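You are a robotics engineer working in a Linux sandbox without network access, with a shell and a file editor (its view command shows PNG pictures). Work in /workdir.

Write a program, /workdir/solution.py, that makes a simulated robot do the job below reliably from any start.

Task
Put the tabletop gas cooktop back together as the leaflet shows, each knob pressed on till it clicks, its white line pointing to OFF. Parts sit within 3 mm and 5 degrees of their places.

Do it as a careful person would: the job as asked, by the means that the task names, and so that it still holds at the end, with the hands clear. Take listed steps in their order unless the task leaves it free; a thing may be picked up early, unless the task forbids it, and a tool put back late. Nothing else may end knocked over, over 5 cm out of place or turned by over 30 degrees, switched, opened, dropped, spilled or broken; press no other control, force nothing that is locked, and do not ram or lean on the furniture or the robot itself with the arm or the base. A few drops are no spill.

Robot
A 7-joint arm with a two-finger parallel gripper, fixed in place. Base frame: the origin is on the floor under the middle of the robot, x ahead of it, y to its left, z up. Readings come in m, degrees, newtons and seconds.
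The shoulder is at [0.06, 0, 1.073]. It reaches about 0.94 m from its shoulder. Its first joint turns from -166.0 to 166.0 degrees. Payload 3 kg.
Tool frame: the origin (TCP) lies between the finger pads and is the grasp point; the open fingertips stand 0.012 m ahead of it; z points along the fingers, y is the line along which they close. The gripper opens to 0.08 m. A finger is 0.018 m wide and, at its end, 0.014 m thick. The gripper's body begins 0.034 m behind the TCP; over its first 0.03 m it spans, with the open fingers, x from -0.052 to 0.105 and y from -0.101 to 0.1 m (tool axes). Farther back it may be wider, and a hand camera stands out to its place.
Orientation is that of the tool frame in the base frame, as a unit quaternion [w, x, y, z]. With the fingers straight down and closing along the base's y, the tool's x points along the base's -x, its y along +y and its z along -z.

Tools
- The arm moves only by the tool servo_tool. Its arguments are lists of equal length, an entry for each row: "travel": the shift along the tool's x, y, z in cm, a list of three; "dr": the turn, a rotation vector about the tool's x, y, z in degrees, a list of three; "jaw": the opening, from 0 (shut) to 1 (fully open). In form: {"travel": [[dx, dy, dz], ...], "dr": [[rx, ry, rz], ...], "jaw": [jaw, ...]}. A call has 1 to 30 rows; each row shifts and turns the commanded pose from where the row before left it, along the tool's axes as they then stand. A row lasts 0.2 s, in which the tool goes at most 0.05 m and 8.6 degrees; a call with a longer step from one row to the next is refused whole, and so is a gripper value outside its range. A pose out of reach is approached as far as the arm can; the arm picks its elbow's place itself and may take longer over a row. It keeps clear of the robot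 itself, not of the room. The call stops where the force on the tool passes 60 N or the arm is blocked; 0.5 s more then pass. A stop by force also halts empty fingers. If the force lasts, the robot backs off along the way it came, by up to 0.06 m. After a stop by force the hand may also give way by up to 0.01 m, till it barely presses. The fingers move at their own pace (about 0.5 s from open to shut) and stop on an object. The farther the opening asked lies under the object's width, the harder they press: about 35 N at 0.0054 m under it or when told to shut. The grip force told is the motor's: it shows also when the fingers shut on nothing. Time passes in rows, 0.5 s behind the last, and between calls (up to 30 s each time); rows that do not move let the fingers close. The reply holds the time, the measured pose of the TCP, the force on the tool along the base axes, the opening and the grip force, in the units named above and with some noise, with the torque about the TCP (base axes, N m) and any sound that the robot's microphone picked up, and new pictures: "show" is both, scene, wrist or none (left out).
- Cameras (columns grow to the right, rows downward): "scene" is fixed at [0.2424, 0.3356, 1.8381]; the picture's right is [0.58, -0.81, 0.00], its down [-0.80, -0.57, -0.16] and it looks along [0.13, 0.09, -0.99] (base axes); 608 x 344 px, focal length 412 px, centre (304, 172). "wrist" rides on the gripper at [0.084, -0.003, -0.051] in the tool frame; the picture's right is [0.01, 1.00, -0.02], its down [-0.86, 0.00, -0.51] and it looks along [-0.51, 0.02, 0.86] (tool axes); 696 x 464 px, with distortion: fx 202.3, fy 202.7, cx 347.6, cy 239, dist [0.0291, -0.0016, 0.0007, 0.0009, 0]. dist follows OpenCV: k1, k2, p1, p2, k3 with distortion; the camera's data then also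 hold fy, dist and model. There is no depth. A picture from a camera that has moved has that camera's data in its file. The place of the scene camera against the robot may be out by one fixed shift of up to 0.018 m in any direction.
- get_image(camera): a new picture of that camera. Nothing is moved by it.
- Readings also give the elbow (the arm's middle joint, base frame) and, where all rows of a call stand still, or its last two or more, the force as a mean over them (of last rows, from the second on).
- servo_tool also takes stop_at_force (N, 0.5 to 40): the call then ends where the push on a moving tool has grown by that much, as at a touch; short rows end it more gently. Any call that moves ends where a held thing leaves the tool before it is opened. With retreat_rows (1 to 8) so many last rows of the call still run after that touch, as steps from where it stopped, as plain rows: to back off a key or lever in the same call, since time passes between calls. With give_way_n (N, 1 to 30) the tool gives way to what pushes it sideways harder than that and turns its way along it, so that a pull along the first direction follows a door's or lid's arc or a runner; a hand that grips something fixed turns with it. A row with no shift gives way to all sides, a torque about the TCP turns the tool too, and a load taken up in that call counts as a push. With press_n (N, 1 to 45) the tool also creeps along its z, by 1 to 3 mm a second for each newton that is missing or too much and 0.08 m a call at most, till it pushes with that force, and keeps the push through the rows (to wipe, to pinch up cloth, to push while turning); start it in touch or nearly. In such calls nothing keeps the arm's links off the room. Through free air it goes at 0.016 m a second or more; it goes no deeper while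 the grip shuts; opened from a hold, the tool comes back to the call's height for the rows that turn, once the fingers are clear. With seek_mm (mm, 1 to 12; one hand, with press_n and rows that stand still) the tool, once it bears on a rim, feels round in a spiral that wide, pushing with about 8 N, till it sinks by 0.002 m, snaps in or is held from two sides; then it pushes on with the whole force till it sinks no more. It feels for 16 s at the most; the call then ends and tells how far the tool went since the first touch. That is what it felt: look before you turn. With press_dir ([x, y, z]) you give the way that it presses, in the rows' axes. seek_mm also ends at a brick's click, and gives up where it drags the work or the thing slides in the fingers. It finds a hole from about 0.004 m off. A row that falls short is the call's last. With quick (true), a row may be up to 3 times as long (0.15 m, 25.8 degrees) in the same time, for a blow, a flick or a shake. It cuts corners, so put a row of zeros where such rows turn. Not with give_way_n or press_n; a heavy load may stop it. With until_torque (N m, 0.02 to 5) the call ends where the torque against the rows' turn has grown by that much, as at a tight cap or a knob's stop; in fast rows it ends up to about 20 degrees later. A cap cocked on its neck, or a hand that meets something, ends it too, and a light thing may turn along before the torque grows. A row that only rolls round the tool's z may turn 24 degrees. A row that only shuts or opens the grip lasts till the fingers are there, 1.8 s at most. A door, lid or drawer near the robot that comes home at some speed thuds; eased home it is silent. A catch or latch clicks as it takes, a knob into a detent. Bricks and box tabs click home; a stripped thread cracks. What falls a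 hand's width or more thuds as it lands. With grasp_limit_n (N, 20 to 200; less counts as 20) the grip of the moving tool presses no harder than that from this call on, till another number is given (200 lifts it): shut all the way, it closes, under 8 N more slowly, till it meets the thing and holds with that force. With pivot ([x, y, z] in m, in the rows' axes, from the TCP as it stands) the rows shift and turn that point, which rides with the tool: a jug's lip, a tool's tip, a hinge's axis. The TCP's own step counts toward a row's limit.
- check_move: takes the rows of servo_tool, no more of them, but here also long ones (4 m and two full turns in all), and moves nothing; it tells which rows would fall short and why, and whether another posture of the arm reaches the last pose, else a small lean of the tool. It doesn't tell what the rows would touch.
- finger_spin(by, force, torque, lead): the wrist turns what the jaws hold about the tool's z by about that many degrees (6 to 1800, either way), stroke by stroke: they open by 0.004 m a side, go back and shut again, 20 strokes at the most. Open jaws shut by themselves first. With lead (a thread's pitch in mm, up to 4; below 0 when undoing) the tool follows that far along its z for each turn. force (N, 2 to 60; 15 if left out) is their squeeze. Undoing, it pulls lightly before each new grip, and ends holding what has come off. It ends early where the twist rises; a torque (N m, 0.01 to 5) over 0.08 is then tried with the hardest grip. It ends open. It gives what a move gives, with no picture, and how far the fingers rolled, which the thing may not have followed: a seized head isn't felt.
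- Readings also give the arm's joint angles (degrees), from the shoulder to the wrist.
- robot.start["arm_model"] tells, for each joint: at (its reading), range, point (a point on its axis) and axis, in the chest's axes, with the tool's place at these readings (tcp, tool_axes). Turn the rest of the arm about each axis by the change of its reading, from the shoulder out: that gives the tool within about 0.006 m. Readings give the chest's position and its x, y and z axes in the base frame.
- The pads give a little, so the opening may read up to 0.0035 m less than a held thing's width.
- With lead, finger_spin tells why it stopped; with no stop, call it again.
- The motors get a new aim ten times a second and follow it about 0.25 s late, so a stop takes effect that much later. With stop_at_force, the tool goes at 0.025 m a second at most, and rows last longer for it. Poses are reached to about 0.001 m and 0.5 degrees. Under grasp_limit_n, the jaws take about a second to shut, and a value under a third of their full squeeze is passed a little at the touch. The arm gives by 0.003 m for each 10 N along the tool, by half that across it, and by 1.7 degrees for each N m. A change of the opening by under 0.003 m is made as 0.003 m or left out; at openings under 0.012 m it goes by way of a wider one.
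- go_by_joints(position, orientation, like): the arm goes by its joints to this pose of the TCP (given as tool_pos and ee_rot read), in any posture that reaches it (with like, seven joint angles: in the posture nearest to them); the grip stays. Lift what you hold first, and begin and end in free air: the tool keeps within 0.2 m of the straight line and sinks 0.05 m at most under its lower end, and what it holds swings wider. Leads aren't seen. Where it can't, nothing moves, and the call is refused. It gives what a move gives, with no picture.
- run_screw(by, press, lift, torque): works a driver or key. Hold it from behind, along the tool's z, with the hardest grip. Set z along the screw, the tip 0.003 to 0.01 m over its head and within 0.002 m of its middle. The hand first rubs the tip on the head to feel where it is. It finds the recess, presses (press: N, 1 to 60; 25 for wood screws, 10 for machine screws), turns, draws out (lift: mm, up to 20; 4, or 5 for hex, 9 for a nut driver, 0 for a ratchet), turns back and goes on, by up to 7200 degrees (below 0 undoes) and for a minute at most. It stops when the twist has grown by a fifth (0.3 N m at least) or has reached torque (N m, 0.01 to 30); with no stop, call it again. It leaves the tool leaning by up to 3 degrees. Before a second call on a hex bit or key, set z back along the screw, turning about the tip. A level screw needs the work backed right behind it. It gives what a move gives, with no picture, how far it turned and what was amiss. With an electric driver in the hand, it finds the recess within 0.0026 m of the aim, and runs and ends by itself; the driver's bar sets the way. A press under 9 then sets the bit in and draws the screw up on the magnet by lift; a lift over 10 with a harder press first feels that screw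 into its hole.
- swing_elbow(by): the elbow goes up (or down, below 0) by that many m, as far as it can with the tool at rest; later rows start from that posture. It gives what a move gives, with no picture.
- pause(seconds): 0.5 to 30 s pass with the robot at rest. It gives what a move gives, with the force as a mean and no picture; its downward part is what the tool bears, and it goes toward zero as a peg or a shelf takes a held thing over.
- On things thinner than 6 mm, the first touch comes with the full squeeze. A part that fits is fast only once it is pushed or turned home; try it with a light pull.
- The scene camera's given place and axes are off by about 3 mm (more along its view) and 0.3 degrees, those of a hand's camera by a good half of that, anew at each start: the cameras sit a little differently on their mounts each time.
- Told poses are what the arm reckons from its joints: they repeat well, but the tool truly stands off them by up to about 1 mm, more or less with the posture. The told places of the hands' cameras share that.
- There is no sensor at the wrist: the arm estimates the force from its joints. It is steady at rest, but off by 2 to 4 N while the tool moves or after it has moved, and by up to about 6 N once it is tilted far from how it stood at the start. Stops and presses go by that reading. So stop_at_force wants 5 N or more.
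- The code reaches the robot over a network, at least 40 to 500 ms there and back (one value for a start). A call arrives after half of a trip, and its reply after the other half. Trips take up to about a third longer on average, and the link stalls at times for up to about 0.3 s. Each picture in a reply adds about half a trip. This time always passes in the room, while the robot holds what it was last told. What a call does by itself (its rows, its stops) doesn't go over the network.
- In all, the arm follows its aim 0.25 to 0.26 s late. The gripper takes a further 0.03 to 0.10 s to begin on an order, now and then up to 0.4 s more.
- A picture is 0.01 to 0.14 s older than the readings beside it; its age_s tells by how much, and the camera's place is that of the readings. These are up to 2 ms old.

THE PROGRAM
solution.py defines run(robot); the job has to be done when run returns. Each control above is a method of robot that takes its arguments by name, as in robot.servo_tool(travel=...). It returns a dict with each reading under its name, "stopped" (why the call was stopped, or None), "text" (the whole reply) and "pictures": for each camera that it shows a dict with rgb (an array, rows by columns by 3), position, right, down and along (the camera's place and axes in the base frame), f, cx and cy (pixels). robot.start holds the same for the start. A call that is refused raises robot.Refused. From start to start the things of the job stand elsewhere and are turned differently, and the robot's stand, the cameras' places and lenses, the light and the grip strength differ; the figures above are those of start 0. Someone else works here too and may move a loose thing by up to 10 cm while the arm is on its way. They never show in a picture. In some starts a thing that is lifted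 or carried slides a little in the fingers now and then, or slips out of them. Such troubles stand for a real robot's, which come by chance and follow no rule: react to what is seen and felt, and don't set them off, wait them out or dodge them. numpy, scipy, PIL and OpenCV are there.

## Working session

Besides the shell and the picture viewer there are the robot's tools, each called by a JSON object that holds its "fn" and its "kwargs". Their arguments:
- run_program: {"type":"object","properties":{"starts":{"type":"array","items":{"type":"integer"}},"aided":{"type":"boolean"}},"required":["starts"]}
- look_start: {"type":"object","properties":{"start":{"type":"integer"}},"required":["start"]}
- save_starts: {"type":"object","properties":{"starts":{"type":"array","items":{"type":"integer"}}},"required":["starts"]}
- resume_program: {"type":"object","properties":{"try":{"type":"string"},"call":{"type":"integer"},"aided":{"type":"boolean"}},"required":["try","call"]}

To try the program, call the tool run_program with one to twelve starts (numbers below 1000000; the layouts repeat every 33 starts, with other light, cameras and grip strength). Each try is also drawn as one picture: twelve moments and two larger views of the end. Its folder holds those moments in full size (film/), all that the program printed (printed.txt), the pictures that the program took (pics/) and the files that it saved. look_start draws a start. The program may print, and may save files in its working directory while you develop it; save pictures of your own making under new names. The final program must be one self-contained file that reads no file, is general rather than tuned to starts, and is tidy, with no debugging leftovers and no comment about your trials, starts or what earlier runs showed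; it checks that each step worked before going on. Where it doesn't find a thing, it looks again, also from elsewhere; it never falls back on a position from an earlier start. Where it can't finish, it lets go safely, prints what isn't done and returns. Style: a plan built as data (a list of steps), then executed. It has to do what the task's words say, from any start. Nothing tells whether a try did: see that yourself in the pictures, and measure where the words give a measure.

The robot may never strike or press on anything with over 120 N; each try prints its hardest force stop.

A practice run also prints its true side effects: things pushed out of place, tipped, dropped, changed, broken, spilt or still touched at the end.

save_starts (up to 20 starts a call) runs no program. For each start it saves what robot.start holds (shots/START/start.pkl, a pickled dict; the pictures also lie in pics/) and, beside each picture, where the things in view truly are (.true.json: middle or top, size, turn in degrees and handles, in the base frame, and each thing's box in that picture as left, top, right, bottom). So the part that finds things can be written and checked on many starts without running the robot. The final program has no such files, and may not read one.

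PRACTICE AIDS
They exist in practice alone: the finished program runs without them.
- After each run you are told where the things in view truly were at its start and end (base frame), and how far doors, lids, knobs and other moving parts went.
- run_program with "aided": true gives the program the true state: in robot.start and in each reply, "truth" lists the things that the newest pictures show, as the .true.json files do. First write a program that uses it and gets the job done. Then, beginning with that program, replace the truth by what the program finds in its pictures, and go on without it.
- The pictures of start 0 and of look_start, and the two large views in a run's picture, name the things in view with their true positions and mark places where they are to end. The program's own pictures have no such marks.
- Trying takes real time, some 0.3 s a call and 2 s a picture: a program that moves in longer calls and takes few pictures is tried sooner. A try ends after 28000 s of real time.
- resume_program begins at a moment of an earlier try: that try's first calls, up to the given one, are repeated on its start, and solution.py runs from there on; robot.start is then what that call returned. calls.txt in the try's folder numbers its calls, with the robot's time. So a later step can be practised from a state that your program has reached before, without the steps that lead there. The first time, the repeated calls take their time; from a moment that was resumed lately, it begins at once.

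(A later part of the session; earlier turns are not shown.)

```bash
cd /workdir && cat src/a_geometry.py
```

```text
"""Puts the tabletop gas cooktop together in the order of its leaflet.

Every part is found by fitting its shape to the edges in the hand camera's pictures: where it
lies, how it sits in the fingers, and how it stands once it is put down.
Lengths are in mm, angles in degrees, and poses are 4 x 4 matrices in the base frame.
"""
import functools
import itertools
import re
from dataclasses import dataclass

import cv2
import numpy as np
from scipy.spatial.transform import Rotation


# ---------------------------------------------------------------------------- poses

UP = np.array([0.0, 0.0, 1.0])


def unit(v):
    return v / np.maximum(np.linalg.norm(v, axis=-1, keepdims=True), 1e-12)


def wrap(angle, low=-180.0):
    return (angle - low) % 360.0 + low


def direction(angle):
    return np.array([np.cos(np.radians(angle)), np.sin(np.radians(angle)), 0.0])


def bearing(v):
    return float(np.degrees(np.arctan2(v[1], v[0])))


def rotation(vector):
    return cv2.Rodrigues(np.radians(np.asarray(vector, float)))[0]


def rotation_vector(matrix):
    return Rotation.from_matrix(matrix[:3, :3]).as_rotvec(degrees=True)


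def frame(place=(0, 0, 0), yaw=0.0, tilt=(0, 0, 0)):
    pose = np.eye(4)
    pose[:3, :3] = rotation((0, 0, yaw)) @ rotation(tilt)
    pose[:3, 3] = place
    return pose


def inverse(pose):
    return np.linalg.inv(pose)


def apply(pose, points):
    return np.asarray(points, float) @ pose[:3, :3].T + pose[:3, 3]


def shifted(pose, by):
    return frame(by) @ pose


def turned(pose, vector, about):
    """The pose turned by a rotation vector about a point."""
    return frame(about, tilt=vector) @ shifted(pose, -np.asarray(about))


def lean(pose):
    """How far the pose's z is from upright."""
    return float(np.degrees(np.arccos(np.clip(pose[2, 2], -1, 1))))


def gap(a, b):
    return float(np.linalg.norm(a[:3, 3] - b[:3, 3]))


def angle_between(a, b):
    return float(np.linalg.norm(rotation_vector(inverse(a) @ b)))


def grid(*axes):
    return np.stack(np.meshgrid(*axes, indexing="ij"), -1).reshape(-1, len(axes)).astype(float)


# ---------------------------------------------------------------------------- shapes
# An edge sample is a row: point, tangent, the normals of its two faces, the way out of the
# body, whether it shows also inside the outline, and the sign of the step in brightness.

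def edge_rows(point, tangent, first, second, crease=False, sign=0, out=None):
    out = unit(first + second) if out is None else out
    columns = [np.broadcast_to(c, point.shape) for c in (point, tangent, first, second, out)]
    return np.hstack(columns + [np.tile([float(crease), sign], (len(point), 1))])


def along(a, b, spacing):
    count = max(1, round(np.linalg.norm(b - a) / spacing))
    return a + (b - a) * ((np.arange(count) + 0.5) / count)[:, None]


class Section:
    """A counter-clockwise polygon that tells quickly which points it holds."""

    def __init__(self, corners):
        self.corners = np.array(corners, float)
        sides = np.roll(self.corners, -1, 0) - self.corners
        self.normals = unit(sides[:, ::-1] * (1, -1))
        self.low = self.corners.min(0) - 1
        self.cells = np.zeros((np.ptp(self.corners, axis=0) * 4 + 9).astype(int)[::-1], np.uint8)
        cv2.fillPoly(self.cells, [np.round((self.corners - self.low) * 4).astype(np.int32)], 1)

    def holds(self, a, b):
        rows, columns = self.cells.shape
        i = np.clip((b - self.low[1]) * 4 + 0.5, 0, rows - 1).astype(np.intp)
        j = np.clip((a - self.low[0]) * 4 + 0.5, 0, columns - 1).astype(np.intp)
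        return self.cells[i, j] > 0


class Round:
    """A solid of revolution with a (radius, height) profile; the sides in `walls` add to its outline."""

    def __init__(self, profile, creases=(), walls=(), sign=1, spacing=3.0):
        self.section = Section(profile)
        normals, rows = self.section.normals, []
        for i, (radius, height) in enumerate(self.section.corners):
            if radius > 0:
                count = int(np.clip(2 * np.pi * radius / spacing, 12, 96))
                out = np.array([direction(a) for a in np.arange(count) * 360 / count])
                faces = [out * n[0] + UP * n[1] for n in (normals[i - 1], normals[i])]
                rows.append(edge_rows(out * radius + UP * height, np.cross(UP, out),
                                      *faces, i in creases, sign))
        for i, angle in itertools.product(walls, range(0, 360, 10)):
            a, b = (direction(angle) * radius + UP * height for radius, height in profile[i:i + 2])
            rows.append(edge_rows(along(a, b, spacing), UP, direction(angle - 5), direction(angle + 5),
                                  sign=sign))
        self.edges = np.vstack(rows)

    def holds(self, points):
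        return self.section.holds(np.hypot(points[..., 0], points[..., 1]), points[..., 2])


class Slab:
    """An upright plate with bevelled edges and an (along, height) profile."""

    def __init__(self, profile, thickness, bevel, yaw=0.0, sign=1, spacing=3.0):
        self.section, self.axes = Section(profile), rotation((0, 0, yaw))
        self.half = thickness / 2 - bevel / 2
        ahead, across = self.axes[:, 0], self.axes[:, 1]
        corners, normals = (v[:, :1] * ahead + v[:, 1:] * UP
                            for v in (self.section.corners, self.section.normals))
        mitre = normals + np.roll(normals, 1, 0)
        inset = corners - bevel * mitre / (mitre * normals).sum(1, keepdims=True)
        inner, rows = thickness / 2 - bevel, []
        for i, normal in enumerate(normals):
            j = (i + 1) % len(corners)
            tangent = unit(corners[j] - corners[i])
            for side in (across, -across):
                slope = unit(normal + side)
                rows.append(edge_rows(along(corners[i], corners[j], spacing) + side * inner,
                                      tangent, normal, slope, sign=sign))
                rows.append(edge_rows(along(inset[i], inset[j], spacing) + side * thickness / 2,
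                                      tangent, slope, side, sign=sign))
            rows.append(edge_rows(corners[i] + along(-across * inner, across * inner, spacing),
                                  across, normals[i - 1], normal, sign=sign))
        self.edges = np.vstack(rows)

    def holds(self, points):
        p = points @ self.axes
        return (np.abs(p[..., 1]) < self.half) & self.section.holds(p[..., 0], p[..., 2])


class Stripe:
    """A white rectangle painted on a level face."""

    def __init__(self, x, y, height):
        corners = np.array([(x[0], y[0], height), (x[1], y[0], height),
                            (x[1], y[1], height), (x[0], y[1], height)], float)
        self.edges = np.vstack([
            edge_rows(along(a, b, 1.5), unit(b - a), UP, UP, True, -1, np.cross(unit(b - a), UP))
            for a, b in zip(corners, np.roll(corners, -1, 0))])

    def holds(self, points):
        return np.zeros(points.shape[:-1], bool)


class Shape:
    """A rigid body made of solids. It looks the same again after `period` degrees (0: round)."""

    def __init__(self, kind, solids, period=0, colour="black"):
        self.kind, self.solids, self.period, self.colour = kind, solids, period, colour
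        self.edges = np.vstack([s.edges for s in solids])
        points = self.edges[:, :3]
        radii = np.hypot(points[:, 0], points[:, 1])
        self.radius, self.height = float(radii.max()), float(points[:, 2].max())
        self.hub = UP * points[radii > self.radius - 0.5, 2].mean()     # the middle of its widest rim
        self.middle = UP * (self.height + points[:, 2].min()) / 2
        self.extent = float(np.linalg.norm(points - self.middle, axis=1).max())

    def cloud(self):
        """Points that fill the body."""
        points = self.edges[:, :3]
        cells = grid(*[np.arange(a + 0.5, b, 1.9) for a, b in zip(points.min(0), points.max(0))])
        return np.vstack([points, cells[self.holds(cells)]])

    def holds(self, points):
        return np.any([s.holds(points) for s in self.solids], 0)

    def blocks(self, starts, ways):
        """Which rays meet the body."""
        offset = self.middle - starts
        nearest = (offset * ways).sum(1)
        chord = self.extent ** 2 - (offset ** 2).sum(1) + nearest ** 2
        met = np.zeros(len(starts), bool)
        near = np.flatnonzero((chord > 0) & (nearest + np.sqrt(np.abs(chord)) > 0))
        if len(near):
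            half = np.sqrt(chord[near])
            depths = np.linspace(np.maximum(nearest[near] - half, 0), nearest[near] + half,
                                 int(np.clip(self.extent, 24, 64)), axis=1)
            met[near] = self.holds(starts[near, None] + ways[near, None] * depths[..., None]).any(1)
        return met


class Assembly:
    """Shapes that move as one with the cooktop, as (shape, pose) pairs in its frame."""
    colour, middle = "steel", np.zeros(3)

    def __init__(self, members):
        self.members, edges = members, []
        for shape, pose in members:
            rows = shape.edges.copy()
            rows[:, :15] = (rows[:, :15].reshape(-1, 5, 3) @ pose[:3, :3].T).reshape(-1, 15)
            rows[:, :3] += pose[:3, 3]
            edges.append(rows[(rows[:, 2] > MIRRORED) | (shape.kind == "fitting")])
        self.kind, self.edges = "fitting", np.vstack(edges)

    def blocks(self, starts, ways):
        return np.any([shape.blocks(apply(inverse(pose), starts), ways @ pose[:3, :3])
                       for shape, pose in self.members], 0)


def drip_bowl(outer, hole):
    return Shape("bowl", [Round([
        (hole + 1.1, 0), (outer - 0.7, 0), (outer, 0.7), (outer, 17.3), (outer - 0.8, 18.1),
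        (outer - 3, 18.1), (outer - 3, 3), (hole + 3, 3), (hole + 3, 8), (hole, 8), (hole, 1.1)], spacing=4)])


def burner_head(outer):
    return Shape("head", [Round([
        (outer - 16.4, 0), (outer - 12, 0), (outer - 12, 8.3), (outer, 8.3), (outer, 20),
        (outer - 5.05, 20), (outer - 6.6, 18.5), (outer - 6.6, 13), (outer - 16.4, 13)],
        creases=(0, 1, 4, 5, 6, 8), walls=(1, 3), sign=0)], colour="brass")


def burner_cap(outer):
    return Shape("cap", [Round([
        (0, 0), (outer - 8.5, 0), (outer - 8.5, 5.8), (outer, 5.8), (outer, 13.6), (outer - 2, 15.1),
        (0, 15.9)], walls=(1, 3), spacing=2)], colour="dark")


def pan_support(outer, tip):
    inner = outer - 7.2
    ring = Round([(inner + 1.6, 0), (outer, 0), (outer, 12.2), (outer - 0.8, 13),
                  (inner + 0.8, 13), (inner, 12.2), (inner, 1.6)], spacing=4)
    prong = [(inner + 1.3, 11), (outer, 11), (outer, 48.4), (outer - 3.6, 52), (tip + 1, 52),
             (tip, 51), (tip, 45.4), (outer - 8.8, 40.1)]
    return Shape("support", [ring] + [Slab(prong, 7.1, 0.7, yaw, spacing=5)
                                      for yaw in (45, 135, 225, 315)], period=90)


def control_knob():
    skirt = Round([(0, 0), (16.9, 0), (17.3, 0.4), (16.5, 9.3), (14.9, 11.1), (0, 11.1)], spacing=2)
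    bar = Slab([(-15.8, 8), (15.8, 8), (15.8, 24.3), (13.9, 26.2), (-13.9, 26.2), (-15.8, 24.3)],
               12.9, 1.9, 90, spacing=2)
    return Shape("knob", [skirt, bar, Stripe((-1.35, 1.35), (1.9, 14.65), 26.6)], period=360)


def burner_cup(outer):
    return Shape("fitting", [Round([
        (outer - 8.7, 0), (outer, 0), (outer, 14.6), (outer - 1.4, 16.2), (outer - 7.4, 16.2),
        (outer - 8.7, 14.6)], creases=(2, 3, 4, 5), sign=0, spacing=4)], colour="steel")


# The cooktop's frame: origin in the middle of its plate, x to the right, y to the back (OFF).
LARGE_BURNER, SMALL_BURNER = (-105, 30), (115, 30)
LEFT_STEM, RIGHT_STEM = (-45, -88), (45, -88)
PLATE = np.array([210.0, 120.0])                    # half sizes
BOARD, BOARD_MIDDLE = np.array([450.0, 175.0]), np.array([0.0, -42.0])
BOARD_LEVEL, TABLE_LEVEL, TABLE_FRONT = -50.0, -58.0, -265.0
MIRRORED = 5.0      # up to this height, what stands on the plate runs on into its mirror image

HOUSING = Shape("fitting", [Slab([(-210, -3.5), (210, -3.5), (210, -3), (207, 0), (-207, 0),
                                  (-210, -3)], 236, 0.1, sign=0, spacing=12)], colour="steel")
COLLAR = Shape("fitting", [Round([(0, 0), (11.55, 0), (11.55, 2), (0, 2)], spacing=1.5)])
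STEM = Shape("fitting", [Round([(0, 2), (3, 2), (3, 12.5), (1.8, 15), (0, 15)], sign=0)], colour="steel")
FITTINGS = Assembly([(shape, frame((*at, 0))) for shape, at in [
    (burner_cup(26.9), LARGE_BURNER), (burner_cup(19.9), SMALL_BURNER),
    *itertools.product((COLLAR, STEM), (LEFT_STEM, RIGHT_STEM))]])
LARGE_BOWL, SMALL_BOWL = drip_bowl(63.9, 28.1), drip_bowl(53.9, 21.1)
LARGE_HEAD, SMALL_HEAD = burner_head(28.55), burner_head(21.55)
LARGE_CAP, SMALL_CAP = burner_cap(29), burner_cap(22)
LARGE_SUPPORT, SMALL_SUPPORT = pan_support(72.5, 25.1), pan_support(62.5, 18.1)
KNOB = control_knob()
LEAFLET = Shape("leaflet", [Slab([(0, 3), (5, 0), (153, 262), (148, 265)], 420, 0.1, 90, sign=0, spacing=8)],
                colour="white")


def hand_boxes(opening):
    """The fingers, the gripper's body and its camera, as (low, high) corners in the tool frame."""
    w = opening / 2
    finger = [((-9, w, -6), (9, w + 14.5, 12)), ((-9.5, w + 6, -14), (9.5, w + 21, -6)),
              ((-11, w + 7, -34), (11, w + 27, -14))]
    other = [((a[0], -b[1], a[2]), (b[0], -a[1], b[2])) for a, b in finger]
    body = [((-24, -101, -64), (24, 101, -34)), ((-52, -101, -90), (45, 101, -48)),
            ((24, -22, -90), (105, 22, -34))]
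    return np.array(finger + other + body, float)
```

```bash
cd /workdir && sed -n 1,420p src/e_job.py
```

```text
# ---------------------------------------------------------------------------- grasps

@dataclass
class Grasp:
    tool: np.ndarray        # the tool in the part's frame
    width: float            # of the part between the fingers
    cost: float
    fits: bool              # whether the part can be fitted in this grasp, or only set down
    rib: tuple = None       # the (middle, normal, thickness) of a flat piece that the fingers close on

    @property
    def opening(self):
        return min(self.width + 13, OPEN)

    def outcome(self, in_hand, width):
        """How a part sits in the hand once the fingers have closed to a width; None if they missed it."""
        if self.rib and abs(width - self.rib[2] + 0.5) < 2.5:
            middle, normal = apply(in_hand, self.rib[0]), in_hand[:3, :3] @ self.rib[1]
            axis = np.cross(normal, (0, np.sign(normal[1]), 0))
            squared = turned(in_hand, unit(axis) * np.degrees(np.arcsin(np.linalg.norm(axis))), middle)
            return shifted(squared, (0, -middle[1], 0))
        return in_hand if abs(width - self.width + 0.5) < (2.5 if self.fits else self.width / 2) else None


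PITCHES = (0, 10, -10, 20, -20, 30, -30, 40, -40, 48, -48)


def pinch(tips, heading, pitch):
    """A tool pose at which the fingers' lowest corners close at the place `tips`."""
    sine, cosine = np.sin(np.radians(pitch)), np.cos(np.radians(pitch))
    tcp = tips + UP * (FINGERTIPS * cosine + 9 * abs(sine)) - direction(heading) * 3 * sine
    return hand_frame(tcp, heading, pitch)


@functools.lru_cache(maxsize=None)
def grasps(shape):
    """Ways to take an upright part."""
    found = []

    def add(place, tips, heading, width, cost=0.0, fitting_pitch=-1, roll=0, rib=None):
        for pitch in PITCHES:
            tool = pinch(place + UP * tips, heading, pitch)
            tool = turned(tool, direction(heading) * roll, place + UP * (tips + 6))
            found.append(Grasp(tool, width, cost + (pitch / 20) ** 2 + abs(pitch) / 20 + abs(roll) / 3,
                               abs(pitch) <= fitting_pitch, rib))

    middle = np.zeros(3)
    if shape.kind == "bowl":
        for angle, side in itertools.product(range(0, 360, 15), (90, -90)):
            add(direction(angle) * (shape.radius - 1.5), 5.5, angle + side, 3, fitting_pitch=30)
    elif shape.kind in ("head", "cap"):
        for heading in range(0, 360, 15):
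            add(middle, 6.5, heading, 2 * shape.radius, fitting_pitch=20)
    elif shape.kind == "support":
        for angle, back in itertools.product((45, 135, 225, 315), (180, 0)):
            inner, outer = (direction(angle) * r for r in (0.7 * shape.radius - 15, shape.radius - 10))
            add(inner, 40, angle + back, 7, fitting_pitch=45)
            add(outer, 38, angle + back, 7, cost=3, fitting_pitch=45)
            for skew in (-36, -18, 18, 36):
                add(outer, 38, angle + back + skew, 7 + abs(skew) / 2.2, cost=4 + abs(skew) / 4,
                    rib=(outer + UP * 45, direction(angle + 90), 7))
    else:
        bar = (UP * 19, direction(0), 13)
        for heading in (90, 270):
            add(middle, 12.5, heading, 13, fitting_pitch=10, rib=bar)
            for end in (-10, 10):
                add(direction(90) * end, 12.5, heading, 13, cost=3, rib=bar)
        for heading in range(0, 360, 15):
            add(middle, 1.5, heading, 34, cost=3)
            across = np.abs(direction(heading)[:2])
            for roll in (0, 11, -11, 22, -22):
                add(middle, 13 + abs(roll) / 6, heading, min(across @ (31.5, 13), 33),
                    cost=1 + 6 * across.prod(), roll=roll, rib=bar)
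    return found


def rim_grasps(part):
    """Ways to take an overturned part across its rim; the best let the hand turn it back farthest."""
    shape, found = part.shape, []
    base = frame(shape.hub, tilt=(180, 0, 0))
    if lean(part.pose) < 150:
        base = inverse(part.pose) @ frame(apply(part.pose, shape.hub), bearing(part.pose[:, 2]))
    for heading, pitch in itertools.product(range(0, 360, 15), PITCHES):
        tool = base @ pinch(-UP * (8 if shape is KNOB else 4.3), heading, pitch)
        left = min(lean(hand_frame((0, 0, 0), 0, p) @ inverse(tool)) for p in (40, -48))
        found.append(Grasp(tool, 2 * shape.radius, left / 2 + 30 * abs(tool[2, 1]), False))
    return found


# ---------------------------------------------------------------------------- the plan

@dataclass
class Step:
    name: str
    shape: Shape
    seat: tuple             # of the part's foot, in the cooktop's frame
    entry: float            # the height over the seat at which the part begins to engage
    on: Shape = None        # the part that it has to be centred on
    clicks: bool = False


PLAN = [
    Step("large drip bowl", LARGE_BOWL, (*LARGE_BURNER, 0), 16),
    Step("small drip bowl", SMALL_BOWL, (*SMALL_BURNER, 0), 16),
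    Step("large burner head", LARGE_HEAD, (*LARGE_BURNER, 7), 9),
    Step("small burner head", SMALL_HEAD, (*SMALL_BURNER, 7), 9),
    Step("large burner cap", LARGE_CAP, (*LARGE_BURNER, 21.2), 7, on=LARGE_HEAD),
    Step("small burner cap", SMALL_CAP, (*SMALL_BURNER, 21.2), 7, on=SMALL_HEAD),
    Step("large pan support", LARGE_SUPPORT, (*LARGE_BURNER, 0), 18, on=LARGE_BOWL),
    Step("small pan support", SMALL_SUPPORT, (*SMALL_BURNER, 0), 18, on=SMALL_BOWL),
    Step("left knob", KNOB, (*LEFT_STEM, 2.2), 13, clicks=True),
    Step("right knob", KNOB, (*RIGHT_STEM, 2.2), 13, clicks=True),
]
LAST_LOOK = [step for step in PLAN if step.shape.kind == "support"]     # these lie loosely on top
ATTEMPTS = 12
VANTAGES = [(0, -100, 230, 0), (0, -130, 210, 40), (0, -130, 210, -40), (0, -170, 170, 0)]   # x, y, z, turn
LEDGES = np.array([frame((x, -68, 0), 90) for x in (-160, -110, 110, 160)])     # the camera can dip there
PLAY = 0.6                  # how far off the middle of what it goes onto a part may be aimed
SEEN = 0.6                  # the agreement from which a fit is believed


# ---------------------------------------------------------------------------- the job

class Job:
    def __init__(self, robot):
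        self.arm = Arm(robot)
        self.cooktop = None
        self.leaflets = []      # the poses in which the leaflet may stand
        self.parts = []
        self.doubted = []       # finds that a closer look or the hand didn't bear out
        self.bound_for = self.arm.pose
        self.failed = []        # where the hand was bound for when trouble came
        self.vantages = itertools.cycle(VANTAGES)
        self.held = None        # the part in the fingers
        self.in_hand = None     # its pose in the tool frame
        self.as_taken = None    # that pose when the fingers closed
        self.grip = 0.0         # and their opening then

    # ------------------------------------------------------------------ what is where

    def bodies(self, *without):
        """The cooktop and the parts that lie on it or about it, as (shape, pose) pairs."""
        fixed = [(shape, self.cooktop @ pose) for shape, pose in [(HOUSING, frame()), *FITTINGS.members]]
        return fixed + [(p.shape, p.pose) for p in self.parts if p not in without and p is not self.held]

    def loose_parts(self, *without):
        return [p for p in self.parts if not p.fitted and p not in without]

    def relief(self, *without):
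        return Relief(self.cooktop, self.leaflets, self.bodies(*without))

    def assembly(self):
        return Assembly(FITTINGS.members + [(p.shape, inverse(self.cooktop) @ p.pose)
                                            for p in self.parts if p.fitted])

    def wanted(self, shape):
        """How many parts of a shape aren't accounted for."""
        return sum(s.shape is shape for s in PLAN) - sum(p.shape is shape for p in self.parts)

    def search(self, sights, half, stale=()):
        """Takes up the missing parts that show around the centres of (view, centre) pairs.

        The `stale` parts stay where they were last seen unless they show clearly.
        """
        self.parts = [p for p in self.parts if p not in stale]
        relief, others, found = self.relief(), self.bodies(), []
        in_bowls = [apply(p.pose, direction(angle) * 0.65 * p.shape.radius)      # black on black
                    for p in self.parts if p.shape.kind == "bowl" and p.fitted for angle in range(0, 360, 30)]
        in_bowls = [(place, view) for view, centre in sights for place in in_bowls
                    if np.linalg.norm(place - centre) < half[0]]
        for shape in dict.fromkeys(s.shape for s in PLAN if self.wanted(s.shape)):
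            plain = [(place, view) for view, centre in sights
                     for place in part_spots(shape, view, relief, centre, half, 4)]
            for spots, tilted in ((plain, False), (plain, True), (in_bowls, True)):
                if not any(p.shape is shape and self.credit(p) > SEEN + 0.1 and self.vacant(p) for p in found):
                    found += [part_at(shape, place, [view], relief, others, tilted) for place, view in spots]
        found += [Part(p.shape, p.pose, min(p.score, SEEN + 0.15)) for p in stale]
        for part in sorted(found, key=lambda p: -self.credit(p)):
            if part.score > SEEN - 0.15 and self.wanted(part.shape) and self.vacant(part):
                self.parts.append(part)

    def doubts(self, part):
        """How often such a find at this place has come to nothing."""
        return sum(p.shape is part.shape and gap(p.pose, part.pose) < 20 for p in self.doubted)

    def credit(self, part):
        """A find's agreement, less what makes it unlikely."""
        against = off_board(part.pose, self.cooktop) + self.doubts(part)
        return part.score - min(lean(part.pose), 30) / 300 - 0.15 * against

    def vacant(self, part):
        """Whether no known loose part lies where this one seems to."""
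        return all(gap(part.pose, p.pose) > 0.6 * min(part.shape.radius, p.shape.radius) + 8
                   for p in self.parts if not p.fitted)

    # ------------------------------------------------------------------ getting about

    def swept(self):
        """The points of the hand and its load, in the tool frame."""
        points = hand_points(max(self.arm.width, self.arm.opening))
        if self.held:
            points = np.vstack([points, apply(self.in_hand, self.held.shape.cloud[::3])])
        return points

    def travel(self, goal):
        """Goes up as far as needed, across and down to a pose."""
        start, points, relief, self.bound_for = self.arm.aim, self.swept(), self.relief(), goal
        middle = self.cooktop @ frame((0, -170, 0))
        front = [frame(middle[:3, 3] - p[:3, 3]) @ p for p in (start, goal)]
        routes = []
        for penalty, stops in ((0, []), (40, front[:1]), (40, front[1:]), (60, front)):
            corners = [shifted(p, UP * (self.cooktop[2, 3] - p[2, 3])) for p in [start, *stops, goal]]
            poses = corners[:1] + [p for a, b in zip(corners, corners[1:]) for p in self.arm.path(a, b, 10)]
            cloud = np.array([apply(p, points) for p in poses])
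            rise = max(14 - relief.headroom(cloud, 8), self.cooktop[2, 3] + 15 - cloud[..., 2].min())
            level = self.cooktop[2, 3] + rise
            corners = [shifted(p, UP * rise) for p in corners]
            corners[0][2, 3], corners[-1][2, 3] = max(level, start[2, 3]), max(level, goal[2, 3])
            if all(self.arm.slack(shifted(p, UP * rise)) > 1 for p in poses):
                routes.append((max(level, min(start[2, 3], goal[2, 3])) + penalty, corners))
                if level <= max(start[2, 3], goal[2, 3]) + 40:
                    break
        if not routes:
            raise Trouble("no clear way leads to the aim")
        for corner in min(routes, key=lambda r: r[0])[1]:
            if gap(corner, self.arm.aim) > 1.5 or angle_between(corner, self.arm.aim) > 1:
                self.arm.go(corner, 30 if self.held else 45)
        if gap(goal, self.arm.aim) > 1.5:
            self.arm.go(goal, 15, stop_at_force=12)

    def failures(self, tool):
        """How often the hand has had trouble at about this pose."""
        return sum(gap(tool, pose) < 45 and angle_between(tool, pose) < 20 for pose in self.failed)

    def within_reach(self, pose):
        """The pose drawn toward the robot as far as it has to be."""
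        while self.arm.slack(pose) < 15:
            pose = shifted(pose, -10 * direction(self.arm.azimuth(pose[:3, 3])))
        return pose

    def viewpoint(self, target, heading, elevation, distance, pitch=0.0):
        eye = target + distance * (UP * np.sin(np.radians(elevation))
                                   - direction(heading) * np.cos(np.radians(elevation)))
        pose = hand_frame((0, 0, 0), heading, pitch)
        return shifted(pose, eye - apply(pose, self.arm.camera[:3, 3]))

    def look_at(self, target, turn=0.0, distance=190.0):
        """A view of a place, from as near and as steep as the arm can manage."""
        relief, points = self.relief(), hand_points(OPEN)
        self.arm.opening = OPEN
        for drawn, farther, swing, (elevation, pitch) in itertools.product(
                (False, True), (1, 1.25, 1.6, 2), (turn, turn / 2), ((65, 0), (52, 0), (45, 10), (38, 20))):
            pose = self.viewpoint(target, self.arm.azimuth(target) + swing, elevation, distance * farther, pitch)
            pose = self.within_reach(pose) if drawn else pose
            if (self.arm.reaches(pose, 12) and self.failures(pose) < 2
                    and relief.headroom(apply(pose, points), 8) > 15):
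                self.travel(pose)
                return self.arm.look()
        raise Trouble("the camera can't be brought to the place")

    # ------------------------------------------------------------------ finding things

    def find_cooktop(self):
        """Looks for the cooktop with the scene camera, then round about with the hand's."""
        arm = self.arm
        picture = arm.robot.get_image(camera="scene")["pictures"]["scene"]
        score, pose = find_cooktop(View(picture, white_balance(picture)), arm.shoulder + (300, 0, 0), FITTINGS)
        hints = [pose] if score > 0.4 else []
        for azimuth in [arm.azimuth(hint[:3, 3]) for hint in hints] + [0, 45, 90, 20, -25, -70]:
            if arm.pose[2, 3] < arm.shoulder[2] - 100:
                arm.go(shifted(arm.pose, UP * (arm.shoulder[2] - arm.pose[2, 3])))
            arm.go(hand_frame(arm.shoulder + direction(azimuth) * 490 + UP * 40, azimuth), 45)
            score, pose = find_cooktop(arm.look(), arm.shoulder + direction(azimuth) * 650, FITTINGS, hints=hints)
            seen_twice = any(gap(pose, hint) < 45 and angle_between(pose, hint) < 4 for hint in hints)
            if score > (0.3 if seen_twice else 0.55):
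                self.cooktop, self.leaflets = pose, find_leaflet([], pose)
                return
        raise Trouble("the cooktop isn't to be seen")

    def views_all_round(self):
        target, back = apply(self.cooktop, (0, -25, 0)), bearing(self.cooktop[:, 1])
        self.arm.opening, views = OPEN, []
        for turn, elevation, distance, pitch in ((0, 42, 230, 22), (-70, 68, 220, 0), (70, 68, 220, 0),
                                                 (165, 92, 200, -28)):
            self.travel(self.within_reach(self.viewpoint(target, back + turn, elevation, distance, pitch)))
            views.append(self.arm.look())
        return views

    def calibrate(self):
        """Measures the cooktop from all round, and with it how the camera truly sits on the hand."""
        views = self.views_all_round()
        steps = np.arange(-12, 13, 1.5)
        start = best_starts(FITTINGS, [self.cooktop @ frame((0, 0, z)) for z in (-6, 0, 6)],
                            grid(steps, steps, [0]), views[1], 1.5)[0]
        pose = fit([FITTINGS, HOUSING], start, views, LEVEL, reaches=(7, 6, 5, 4, 3, 2),
                   camera_spread=(2, 2, 3, 0.2, 0.2, 0.2))
        if agreement(FITTINGS, pose, views) < 0.36:
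            raise Trouble("the cooktop looks different from near")
        self.cooktop = pose
        pose = shifted(pose, UP * (self.feel_plate() - pose[2, 3]))
        self.cooktop = fit([FITTINGS], pose, views, (20, 20, 0.1, 0.01, 0.01, 10), reaches=(4, 3, 2, 2, 1.5, 1.5),
                           camera_spread=(2, 2, 3, 0.2, 0.2, 0.2))
        self.arm.correction = inverse(views[0].told) @ views[0].camera

    def feel_plate(self):
        """The height of the plate, felt with the fingertips."""
        pose = hand_frame(apply(self.cooktop, (0, -50, FINGERTIPS + 9)), bearing(self.cooktop[:, 1]))
        self.arm.opening = 14
        self.travel(pose)
        if not self.arm.feel(shifted(pose, -UP * 19), 6):
            raise Trouble("the plate isn't felt where it is seen")
        return self.arm.pose[2, 3] - FINGERTIPS

    def survey(self):
        """Looks over the worktop for all loose parts, each time from other places."""
        aside, ahead, height, turn = next(self.vantages)
        back, sights = bearing(self.cooktop[:, 1]), []
        on_the_left = apply(inverse(self.cooktop), self.arm.pose[:3, 3])[0] < 0
        self.arm.opening = OPEN
        for x in (-330, 0, 330) if on_the_left else (330, 0, -330):
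            pose = hand_frame(apply(self.cooktop, (x + aside, ahead, height)), back + turn)
            self.travel(self.within_reach(pose))
            sights.append((self.arm.look(), apply(self.cooktop, (x * 1.15, -20, 0))))
        if len(self.leaflets) > 1:
            self.leaflets = find_leaflet([view for view, _ in sights], self.cooktop)
        self.search(sights, (210, 250), self.loose_parts())

    def refresh(self, view, target):
        """Checks the other loose parts in a view of one, and looks nearby for those that have gone."""
        for part in self.loose_parts(target):
            others = self.bodies(part)
            if gap(part.pose, view.camera) > 330 or trace(part.shape, part.pose, view, others).share < 0.7:
                continue
            if refine(part.shape, part.pose, [view], self.relief(part), others).score < SEEN - 0.15:
                self.search([(view, part.pose[:3, 3])], (130, 130), [part])

    def measure(self, part, views):
        """Updates a loose part's pose from views of it, and tells whether they bear it out."""
        relief, others = self.relief(part), self.bodies(part)
        best = refine(part.shape, part.pose, views, relief, others)
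        place = apply(part.pose, part.shape.middle)
        for tilted in (False, True):
            if best.score < 0.8:
                best = max(best, part_at(part.shape, place, views, relief, others, tilted), key=lambda p: p.score)
        if best.score < SEEN - 0.04 * min(self.doubts(part), 2):     # a find that keeps coming back
            return False
        if not part.shape.period:
            best.pose = best.pose @ frame(yaw=bearing((inverse(best.pose) @ part.pose)[:, 0]))
        part.pose, part.score = best.pose, best.score
        return True

    def doubt(self, part):
        self.parts.remove(part)
        self.doubted.append(part)

    def locate(self, shape, near):
        """The loose part of a shape that is next to a pose, seen from close by, and the views of it."""
        def nearest():
            return min((p for p in self.loose_parts() if p.shape is shape),
                       key=lambda p: (p.visits > 1, gap(p.pose, near)), default=None)

        if nearest() and nearest().visits > 2:
            self.doubt(nearest())
        if self.wanted(shape):
            self.survey()
        missing, distance, first = self.wanted(shape), 150 + shape.radius, nearest()
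        for looks_left in (2, 1, 0):
            part = nearest()
            if not part or self.wanted(shape) > missing:
                break
            part.visits += 1
            turn = (0, -50, 40)[self.doubts(part) % 3]
            views = [self.look_at(part.pose[:3, 3], turn, distance)]
            seen = self.measure(part, views)
            if seen:
                self.refresh(views[0], part)
            if seen and lean(part.pose) > 3:
                views.append(self.look_at(part.pose[:3, 3], turn + 60, distance))
                seen = self.measure(part, views)
            if seen:
                return part, views
            self.doubt(part)
            if looks_left:
                self.search([(views[-1], first.pose[:3, 3])], (130, 130))
        raise Trouble("it isn't where it was seen")

    # ------------------------------------------------------------------ choosing a grasp

    def strain(self, tool, points, relief):
        """What speaks against a pose of the hand; infinite where it can't be taken."""
        if not self.arm.reaches(tool):
            return np.inf
        room = relief.room(apply(tool, points))
        return ({8: 0, 5: 0.7, 3: 3, 1: 10, 0: np.inf}[room] + abs(self.arm.twist(tool)) / 120
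                + (max(0.0, 25 - self.arm.slack(tool)) / 10) ** 2 + min(self.failures(tool), 4) ** 3 / 3)

    def seats(self, step):
        """The poses in which a step's part is in its place."""
        return [self.cooktop @ frame(step.seat, yaw) for yaw in range(0, 360, step.shape.period or 15)]

    def rests(self, part):
        """Poses at a free place on the board, near the arm, where a part can be set down."""
        relief, reach = self.relief(part), part.shape.radius + 22
        disc = grid(np.arange(-reach, reach, 5), np.arange(-reach, reach, 5), [BOARD_LEVEL + 1])
        disc = disc[np.hypot(disc[:, 0], disc[:, 1]) < reach]
        spots = grid(np.arange(-400, 401, 20), np.arange(-180, 100, 10), [0])
        spots = spots[(np.abs(spots[:, :2] - BOARD_MIDDLE) < BOARD - part.shape.radius - 5).all(1)]
        free = [apply(self.cooktop, s + UP * BOARD_LEVEL) for s in spots
                if relief.headroom(apply(self.cooktop, disc + s)) > 0]
        free.sort(key=lambda s: np.linalg.norm(s - self.arm.shoulder) + 0.3 * np.linalg.norm(s - part.pose[:3, 3]))
        back = bearing(self.cooktop[:, 0])
        return [frame(s, back + yaw) for s in free[:12:4] for yaw in range(0, 360, 30)]

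    def best_goal(self, goals, in_hand, opening, relief):
        """The easiest of a part's goal poses for the way it is held, and its strain."""
        points, best = hand_points(opening), (np.inf, None)
        tools = [(goal, goal @ inverse(in_hand)) for goal in goals]
        for goal, tool in sorted(tools, key=lambda g: abs(self.arm.twist(g[1]))):
            if abs(self.arm.twist(tool)) / 120 < best[0]:
```

```bash
cd /workdir && sed -n 420,800p src/e_job.py
```

```text
            if abs(self.arm.twist(tool)) / 120 < best[0]:
                best = min(best, (self.strain(tool, points, relief), goal), key=lambda b: b[0])
        return best

    def choose_grasp(self, part, seats=(), detour=0.0):
        """The easiest grasp, if any, and whether it leads to a seat or only to a better place to lie.

        Setting the part down on the way counts as so much strain as `detour`.
        """
        relief, options = self.relief(part), []
        for grasp in rim_grasps(part) if part.overturned else grasps(part.shape):
            tool = part.pose @ grasp.tool
            if self.arm.reaches(tool):
                points = hand_points(grasp.opening)
                cost = grasp.cost + self.strain(tool, points, relief)
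                if cost < np.inf and not part.shape.holds(apply(grasp.tool, points)).any():
                    options.append((cost, grasp))
        options.sort(key=lambda o: o[0])
        if options and part.overturned:
            return options[0][1], False
        best, rests = (np.inf, None, False), None
        for cost, grasp in options:
            if grasp.fits and cost < best[0]:
                strain = self.best_goal(seats, inverse(grasp.tool), grasp.opening, relief)[0]
                best = min(best, (cost + strain, grasp, True), key=lambda b: b[0])
        for cost, grasp in options:
            if cost + detour < best[0]:
                rests = rests or self.rests(part)
                strain = self.best_goal(rests, inverse(grasp.tool), grasp.opening, relief)[0]
                best = min(best, (cost + detour + strain, grasp, False), key=lambda b: b[0])
        return best[1:]

    # ------------------------------------------------------------------ picking up

    def pick(self, part, grasp, views):
        """Takes a part, after a last look from just above it."""
        arm, planned = self.arm, part.pose
        arm.opening = grasp.opening
        self.travel(shifted(planned @ grasp.tool, UP * 28))
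        view = arm.look()
        if not self.measure(part, views + [view]) or gap(part.pose, planned) > 6:
            raise Trouble("it has been moved")
        self.refresh(view, part)
        tool = part.pose @ grasp.tool
        if self.relief(part).stuck(apply(tool, hand_points(grasp.opening))):
            raise Trouble("something has come in the way")
        arm.go(shifted(tool, UP * 22), 15, stop_at_force=12)
        touched = arm.move(tool, 3, stop_at_force=9)
        if gap(arm.pose, tool) > (2.5 if touched else 4):
            raise Trouble("the fingers didn't get down to it")
        arm.set_opening(0)
        self.in_hand = self.as_taken = grasp.outcome(inverse(arm.pose) @ part.pose, arm.width)
        if self.in_hand is None:
            arm.set_opening(grasp.opening)
            raise Trouble("the fingers didn't close on it")
        self.held, self.grip, part.visits = part, arm.width, 0
        arm.go(shifted(arm.aim, UP * 25), 8)
        self.check_hold()

    def check_hold(self):
        """Measures how the part sits in the fingers now, and gives the view."""
        view, shape, others = self.arm.look(), self.held.shape, self.bodies()
        tool = view.tool
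        expected = tool @ self.in_hand
        unturned = turned(expected, rotation_vector(tool @ self.as_taken @ inverse(expected)), tool[:3, 3])
        doubt = 0.03 if shape.kind in ("bowl", "support") else 0.15     # only their weight turns them

        def fitted(start, spread, handicap):
            pose = fit([shape], start, [view], spread, others, tool[:3, :3], tool[:3, 3])
            return agreement(shape, pose, [view], others) - handicap, pose

        fits = [fitted(unturned, (4, 1, 4, 0.4, 0.4, 0.4), 0), fitted(expected, (6, 1, 6, 4, 10, 4), doubt)]
        shifts = grid(np.arange(-14, 15, 1.5), [0], np.arange(-8, 15, 1.5)) @ tool[:3, :3].T
        if max(f[0] for f in fits) < 0.75:
            fits += [fitted(start, (4, 1, 4, 0.4, 0.4, 0.4), 0.03)
                     for start in best_starts(shape, [unturned], shifts, view, 1.5, others)]
        if max(f[0] for f in fits) < 0.75:
            turns = [turned(unturned, tool[:3, 1] * a, tool[:3, 3]) for a in range(-42, 43, 6)]
            fits += [fitted(start, (6, 1, 6, 4, 10, 4), 2 * doubt)
                     for start in best_starts(shape, turns, shifts, view, 1.5, others)]
        score, pose = max(fits, key=lambda f: f[0])
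        if score > SEEN - 0.2:
            self.in_hand = inverse(tool) @ pose
        return view

    # ------------------------------------------------------------------ putting down

    def tool_over(self, goal, height):
        """The pose of the tool at which the held part is at a height over a goal."""
        return shifted(goal, UP * height) @ inverse(self.in_hand)

    def miss(self, goal):
        """How far the held part is beside, and how far over, a goal."""
        error = (self.arm.pose @ self.in_hand - goal)[:3, 3]
        return np.hypot(*error[:2]), error[2]

    def release(self):
        """Lets go and rises. A part that clings to a finger is taken back down and rocked off."""
        arm, low = self.arm, self.arm.aim
        self.held.pose = arm.pose @ self.in_hand
        for clung in (False, True, True):
            if clung:
                arm.feel(low)
            arm.set_opening(self.grip + 7)
            if clung:
                points, relief = hand_points(arm.opening), self.relief()
                rocked = [low @ frame(tilt=(0, angle, 0)) for angle in (15, -15, -8, 8)]
                arm.feel(min(rocked, key=lambda pose: self.strain(pose, points, relief) > 12), 14)
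                arm.move(low, 2)
            arm.go(shifted(low, UP * 35), 10)
            arm.set_opening(0)
            if not self.still_held():
                self.held = None
                return
        raise Trouble("it clings to a finger")

    def still_held(self):
        return self.arm.width > max(self.grip - 5, 1.5)

    def righted(self, part, relief):
        """A goal for an overturned part: so that it tips upright or else, half way there, on its rim."""
        points, best = hand_points(self.grip + 7), (np.inf, None)
        patch = grid(range(-33, 34, 3), range(-33, 34, 3), [1])
        ledges = [p for p in self.cooktop @ LEDGES if relief.headroom(apply(p, patch)) > 0]
        for rest, pitch in itertools.product(self.rests(part) + ledges, range(-48, 55, 3)):
            goal = hand_frame((0, 0, 0), bearing(rest[:, 0]), pitch) @ self.in_hand
            goal = relief.rested(part.shape, shifted(goal, rest[:3, 3] - apply(goal, part.shape.middle)))
            left = min(max(lean(goal), 12) / 3, 18 + abs(lean(goal) - 90) / 2)
            cost = left + abs(pitch) / 50 + self.strain(self.tool_over(goal, 0), points, relief)
            best = min(best, (cost, goal), key=lambda b: b[0])
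        return best[1]

    def set_down(self):
        """Puts the held part on a free place, or else back where it was."""
        part, relief = self.held, self.relief()
        if part.overturned:
            goal = self.righted(part, relief)
        else:
            goal = self.best_goal(self.rests(part), self.in_hand, self.grip + 7, relief)[1]
        goal = part.pose if goal is None else goal
        self.travel(self.tool_over(goal, 25))
        self.check_hold()
        self.arm.go(self.tool_over(goal, 8), 10, stop_at_force=12)
        self.arm.feel(self.tool_over(goal, -5))
        self.release()
        if 25 < lean(goal) < 75:
            tipped_to = goal[:3, 3] - direction(bearing(goal[:, 2])) * part.shape.radius / 2
            part.pose = relief.rested(part.shape, frame(tipped_to))

    def under(self, step):
        return [p for p in self.parts if p.fitted and p.shape is step.on]

    def aim(self, step, seat, view):
        """The seat, moved toward where a view shows the thing that the part goes into or round."""
        under = self.under(step)
        others = [(p.shape, view.tool @ self.in_hand if p is self.held else p.pose)
                  for p in self.parts if p not in under] + [(HOUSING, self.cooktop)]
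        shape, pose = (step.on, under[0].pose) if under else (FITTINGS, self.cooktop)
        seen = fit([shape], pose, [view], (1, 1, 0.01, 0.01, 0.01, 0.01), others, reaches=(4, 3, 2, 1.5))
        off = (apply(seen, (0, 0, 0) if under else step.seat) - seat[:3, 3]) * (1, 1, 0)
        return shifted(seat, unit(off) * max(0.0, np.linalg.norm(off) - PLAY))

    def place(self, step):
        """Brings the held part over its seat, lowers it in and lets go."""
        arm = self.arm
        seat = goal = self.best_goal(self.seats(step), self.in_hand, self.grip + 7, self.relief())[1]
        if seat is None:
            raise Trouble("it can't be fitted as it is held")
        self.travel(self.tool_over(goal, step.entry + 22))
        self.check_hold()
        for _ in range(4):
            arm.go(self.tool_over(goal, step.entry + 5), 8, stop_at_force=12)
            goal = self.aim(step, seat, self.check_hold())
            if self.miss(goal)[0] < 2.5:
                arm.go(self.tool_over(goal, step.entry + 2), 4, stop_at_force=12)
                if self.press_home(goal) if step.clicks else self.lower(goal):
                    self.release()
                    return
        raise Trouble("it doesn't go into its seat")

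    def lower(self, goal):
        """Lowers the held part till it all but rests, centres it, and tells whether it went in."""
        for _ in range(3):
            self.arm.feel(self.tool_over(goal, 0.5))
            beside, over = self.miss(goal)
            if over > 3 or beside < 0.6:
                break
            self.arm.trim(0.6)
        return over <= 3

    def bear_on_skirt(self):
        """Takes a knob on its stem again, lower, so that the fingers can't skid down it under a push."""
        arm, pose = self.arm, self.arm.pose @ self.in_hand
        arm.set_opening(self.grip + 5)
        arm.move(shifted(arm.aim, -UP * 12), 1, stop_at_force=6)
        arm.set_opening(0)
        self.in_hand = self.as_taken = inverse(arm.pose) @ pose

    def press_home(self, goal):
        """Puts the held knob on its stem and presses, a little harder each time, till it clicks."""
        arm, clicks, free = self.arm, self.arm.clicks, self.arm.push
        arm.feel(self.tool_over(goal, 0))
        if self.miss(goal)[1] > 5:
            arm.servo([arm.aim] * 3, press_n=10, seek_mm=3)
            arm.trim(1)
        on_stem = self.miss(goal)[1] < 5
        if on_stem and arm.clicks == clicks:
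            self.bear_on_skirt()
        while on_stem and arm.clicks == clicks and arm.push < 56 and gap(arm.aim, arm.pose) < 40:
            if arm.move(shifted(arm.aim, -UP * (3 if arm.push - free < 38 else 1.5)), 1.6):
                break
        arm.move(shifted(arm.aim, UP * (arm.pose - arm.aim)[2, 3]), 5)
        return arm.clicks > clicks or on_stem and arm.feel(shifted(arm.aim, UP * 8), 6)

    # ------------------------------------------------------------------ checking

    def seen_cooktop(self, views):
        """The pose of the cooktop in views; the known one where they don't show it well."""
        shapes = [self.assembly(), HOUSING]
        others = [(p.shape, p.pose) for p in self.loose_parts()]

        def score(pose):
            return np.mean([agreement(shape, pose, views, others) for shape in shapes])

        def fitted(start):
            return fit(shapes, start, views, (5, 5, 0.01, 0.01, 0.01, 2), others, reaches=(8, 6, 4, 3, 2, 1.5))

        pose = fitted(self.cooktop)
        if score(pose) < 0.4:
            found = find_cooktop(views[-1], self.cooktop[:3, 3], shapes[0], self.cooktop[2:3, 3])[1]
            pose = fitted(shifted(found, UP * (self.cooktop - found)[2, 3]))
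        return pose if score(pose) > max(score(self.cooktop) + 0.05, 0.4) else self.cooktop

    def shift_cooktop(self, pose):
        for part in self.parts:
            if part.fitted:
                part.pose = pose @ inverse(self.cooktop) @ part.pose
        self.cooktop = pose

    def follow_cooktop(self, view, allowed):
        """Measures the cooktop anew where a view shows it shifted by more than is allowed."""
        pose = self.seen_cooktop([view])
        if max(gap(pose, self.cooktop), 2.5 * angle_between(pose, self.cooktop)) > allowed:
            self.shift_cooktop(pose)
            self.shift_cooktop(self.seen_cooktop(self.views_all_round()))

    def sits(self, step, part, views):
        """Whether views show a part flat in its seat and turned right; if so, its pose is noted."""
        shape, others = part.shape, self.bodies(part)
        seat = min(self.seats(step), key=lambda s: angle_between(s, part.pose))
        flat = fit([shape], seat, views, (2, 2, 0.01, 0.01, 0.01, 3), others, reaches=(4, 3, 2, 1.5))
        free = fit([shape], flat, views, LYING, others)
        score, free_score = (agreement(shape, pose, views, others) for pose in (flat, free))
        if lean(free) < 3 and gap(free, flat) < 2.5:
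            score = max(score, free_score)
        needed = max(SEEN - 0.05 * (1 + len(views)), free_score - 0.12)
        if score < needed or gap(flat, seat) > 4.5 or angle_between(flat, seat) > 4:
            return False
        if shape is KNOB and stripe_contrast(flat, views) < stripe_contrast(flat @ frame(yaw=180), views):
            return False
        part.pose, part.score = flat, score
        return True

    def confirm(self, step, part):
        """Looks whether a part sits in its place, from other sides if in doubt."""
        views, part.fitted = [], None
        for turn, allowed in ((0, 3), (60, 1.5), (-60, 3)):
            views.append(self.look_at(apply(self.cooktop, step.seat), turn, 140 + part.shape.radius))
            self.follow_cooktop(views[-1], allowed)
            if self.sits(step, part, views):
                part.fitted = step
                return
        if not step.clicks:
            raise Trouble("it doesn't sit in its place")
        part.fitted = step      # pulling it off again could lift the cooktop
        print(f"{step.name}: it has clicked, but isn't seen to sit right")

    # ------------------------------------------------------------------ the steps

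    def prepare(self):
        self.find_cooktop()
        self.calibrate()
        self.survey()
        if sum(self.credit(part) > SEEN for part in self.parts) < len(PLAN):
            self.survey()

    def make_room(self, hemmed_in):
        """Moves the nearest loose part away from one that the hand can't get at."""
        def space(other):
            return gap(other.pose, hemmed_in.pose) - other.shape.radius - hemmed_in.shape.radius

        for other in sorted((p for p in self.loose_parts(hemmed_in) if space(p) < 50), key=space):
            part, views = self.locate(other.shape, other.pose)
            grasp = self.choose_grasp(part)[0]
            if grasp:
                self.pick(part, grasp, views)
                self.set_down()
                hemmed_in.visits = 0
                return
        raise Trouble("the hand can't get at it")

    def install(self, step):
        """Takes a part and fits it, setting it down on the way where it needs a better grasp."""
        if self.held:
            self.set_down()
            self.follow_cooktop(self.look_at(apply(self.cooktop, step.seat)), 1)
        for detour in (8, 8, 14, 100):
            part, views = self.locate(step.shape, self.cooktop @ frame(step.seat))
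            grasp, fits = self.choose_grasp(part, self.seats(step), detour)
            if grasp is None:
                self.make_room(part)
                continue
            self.pick(part, grasp, views)
            if fits:
                self.place(step)
                self.confirm(step, part)
                return
            self.set_down()
        raise Trouble("no grasp lets it be fitted")

    def ensure(self, step):
        """Does a step or, where it has been done, looks whether it still holds."""
        part = next((p for p in self.parts if p.fitted is step), None)
        if part:
            self.confirm(step, part)
        else:
            self.install(step)

    def recover(self):
        """Frees the hand after trouble, and notes where a part that has slipped out went."""
        arm = self.arm
        self.failed.append(self.bound_for)
        if gap(arm.aim, arm.pose) > 2.5:
            arm.move(arm.pose, 5)
        if self.held:
            arm.set_opening(0)
            if not self.still_held():
                part, self.held = self.held, None
                part.pose = self.relief(part).rested(part.shape, arm.pose @ self.in_hand)
        if self.cooktop is not None and arm.pose[2, 3] < self.cooktop[2, 3] + 80:
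            arm.move(shifted(arm.pose, UP * 30), 8, stop_at_force=15)

    def attempt(self, name, action, *arguments):
        """Does something, anew after each trouble, and tells whether it worked."""
        for number in range(ATTEMPTS):
            try:
                if number:
                    self.recover()
                action(*arguments)
                return True
            except (Trouble, self.arm.robot.Refused) as trouble:
                print(f"{name}: {trouble}")
        return False

    def open_steps(self):
        return [step for step in PLAN if not any(p.fitted is step for p in self.parts)]

    def withdraw(self):
        """Puts down what is still held and takes the hand clear."""
        arm = self.arm
        if self.held:
            try:
                self.set_down()
            except Trouble:
                arm.move(shifted(arm.pose, -UP * 200), 5, stop_at_force=8)
                arm.set_opening(self.grip + 14)
                self.held = None
        if self.cooktop is not None:
            self.travel(self.within_reach(hand_frame(apply(self.cooktop, (0, -200, 230)),
                                                     bearing(self.cooktop[:, 1]))))


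def run(robot):
    job = Job(robot)
    if job.attempt("finding the cooktop", job.prepare):
        for step in PLAN + LAST_LOOK:
            if not job.attempt(step.name, job.ensure, step):
                break
    job.attempt("withdrawing", job.withdraw)
    for step in job.open_steps():
        print(f"not done: {step.name}")
```

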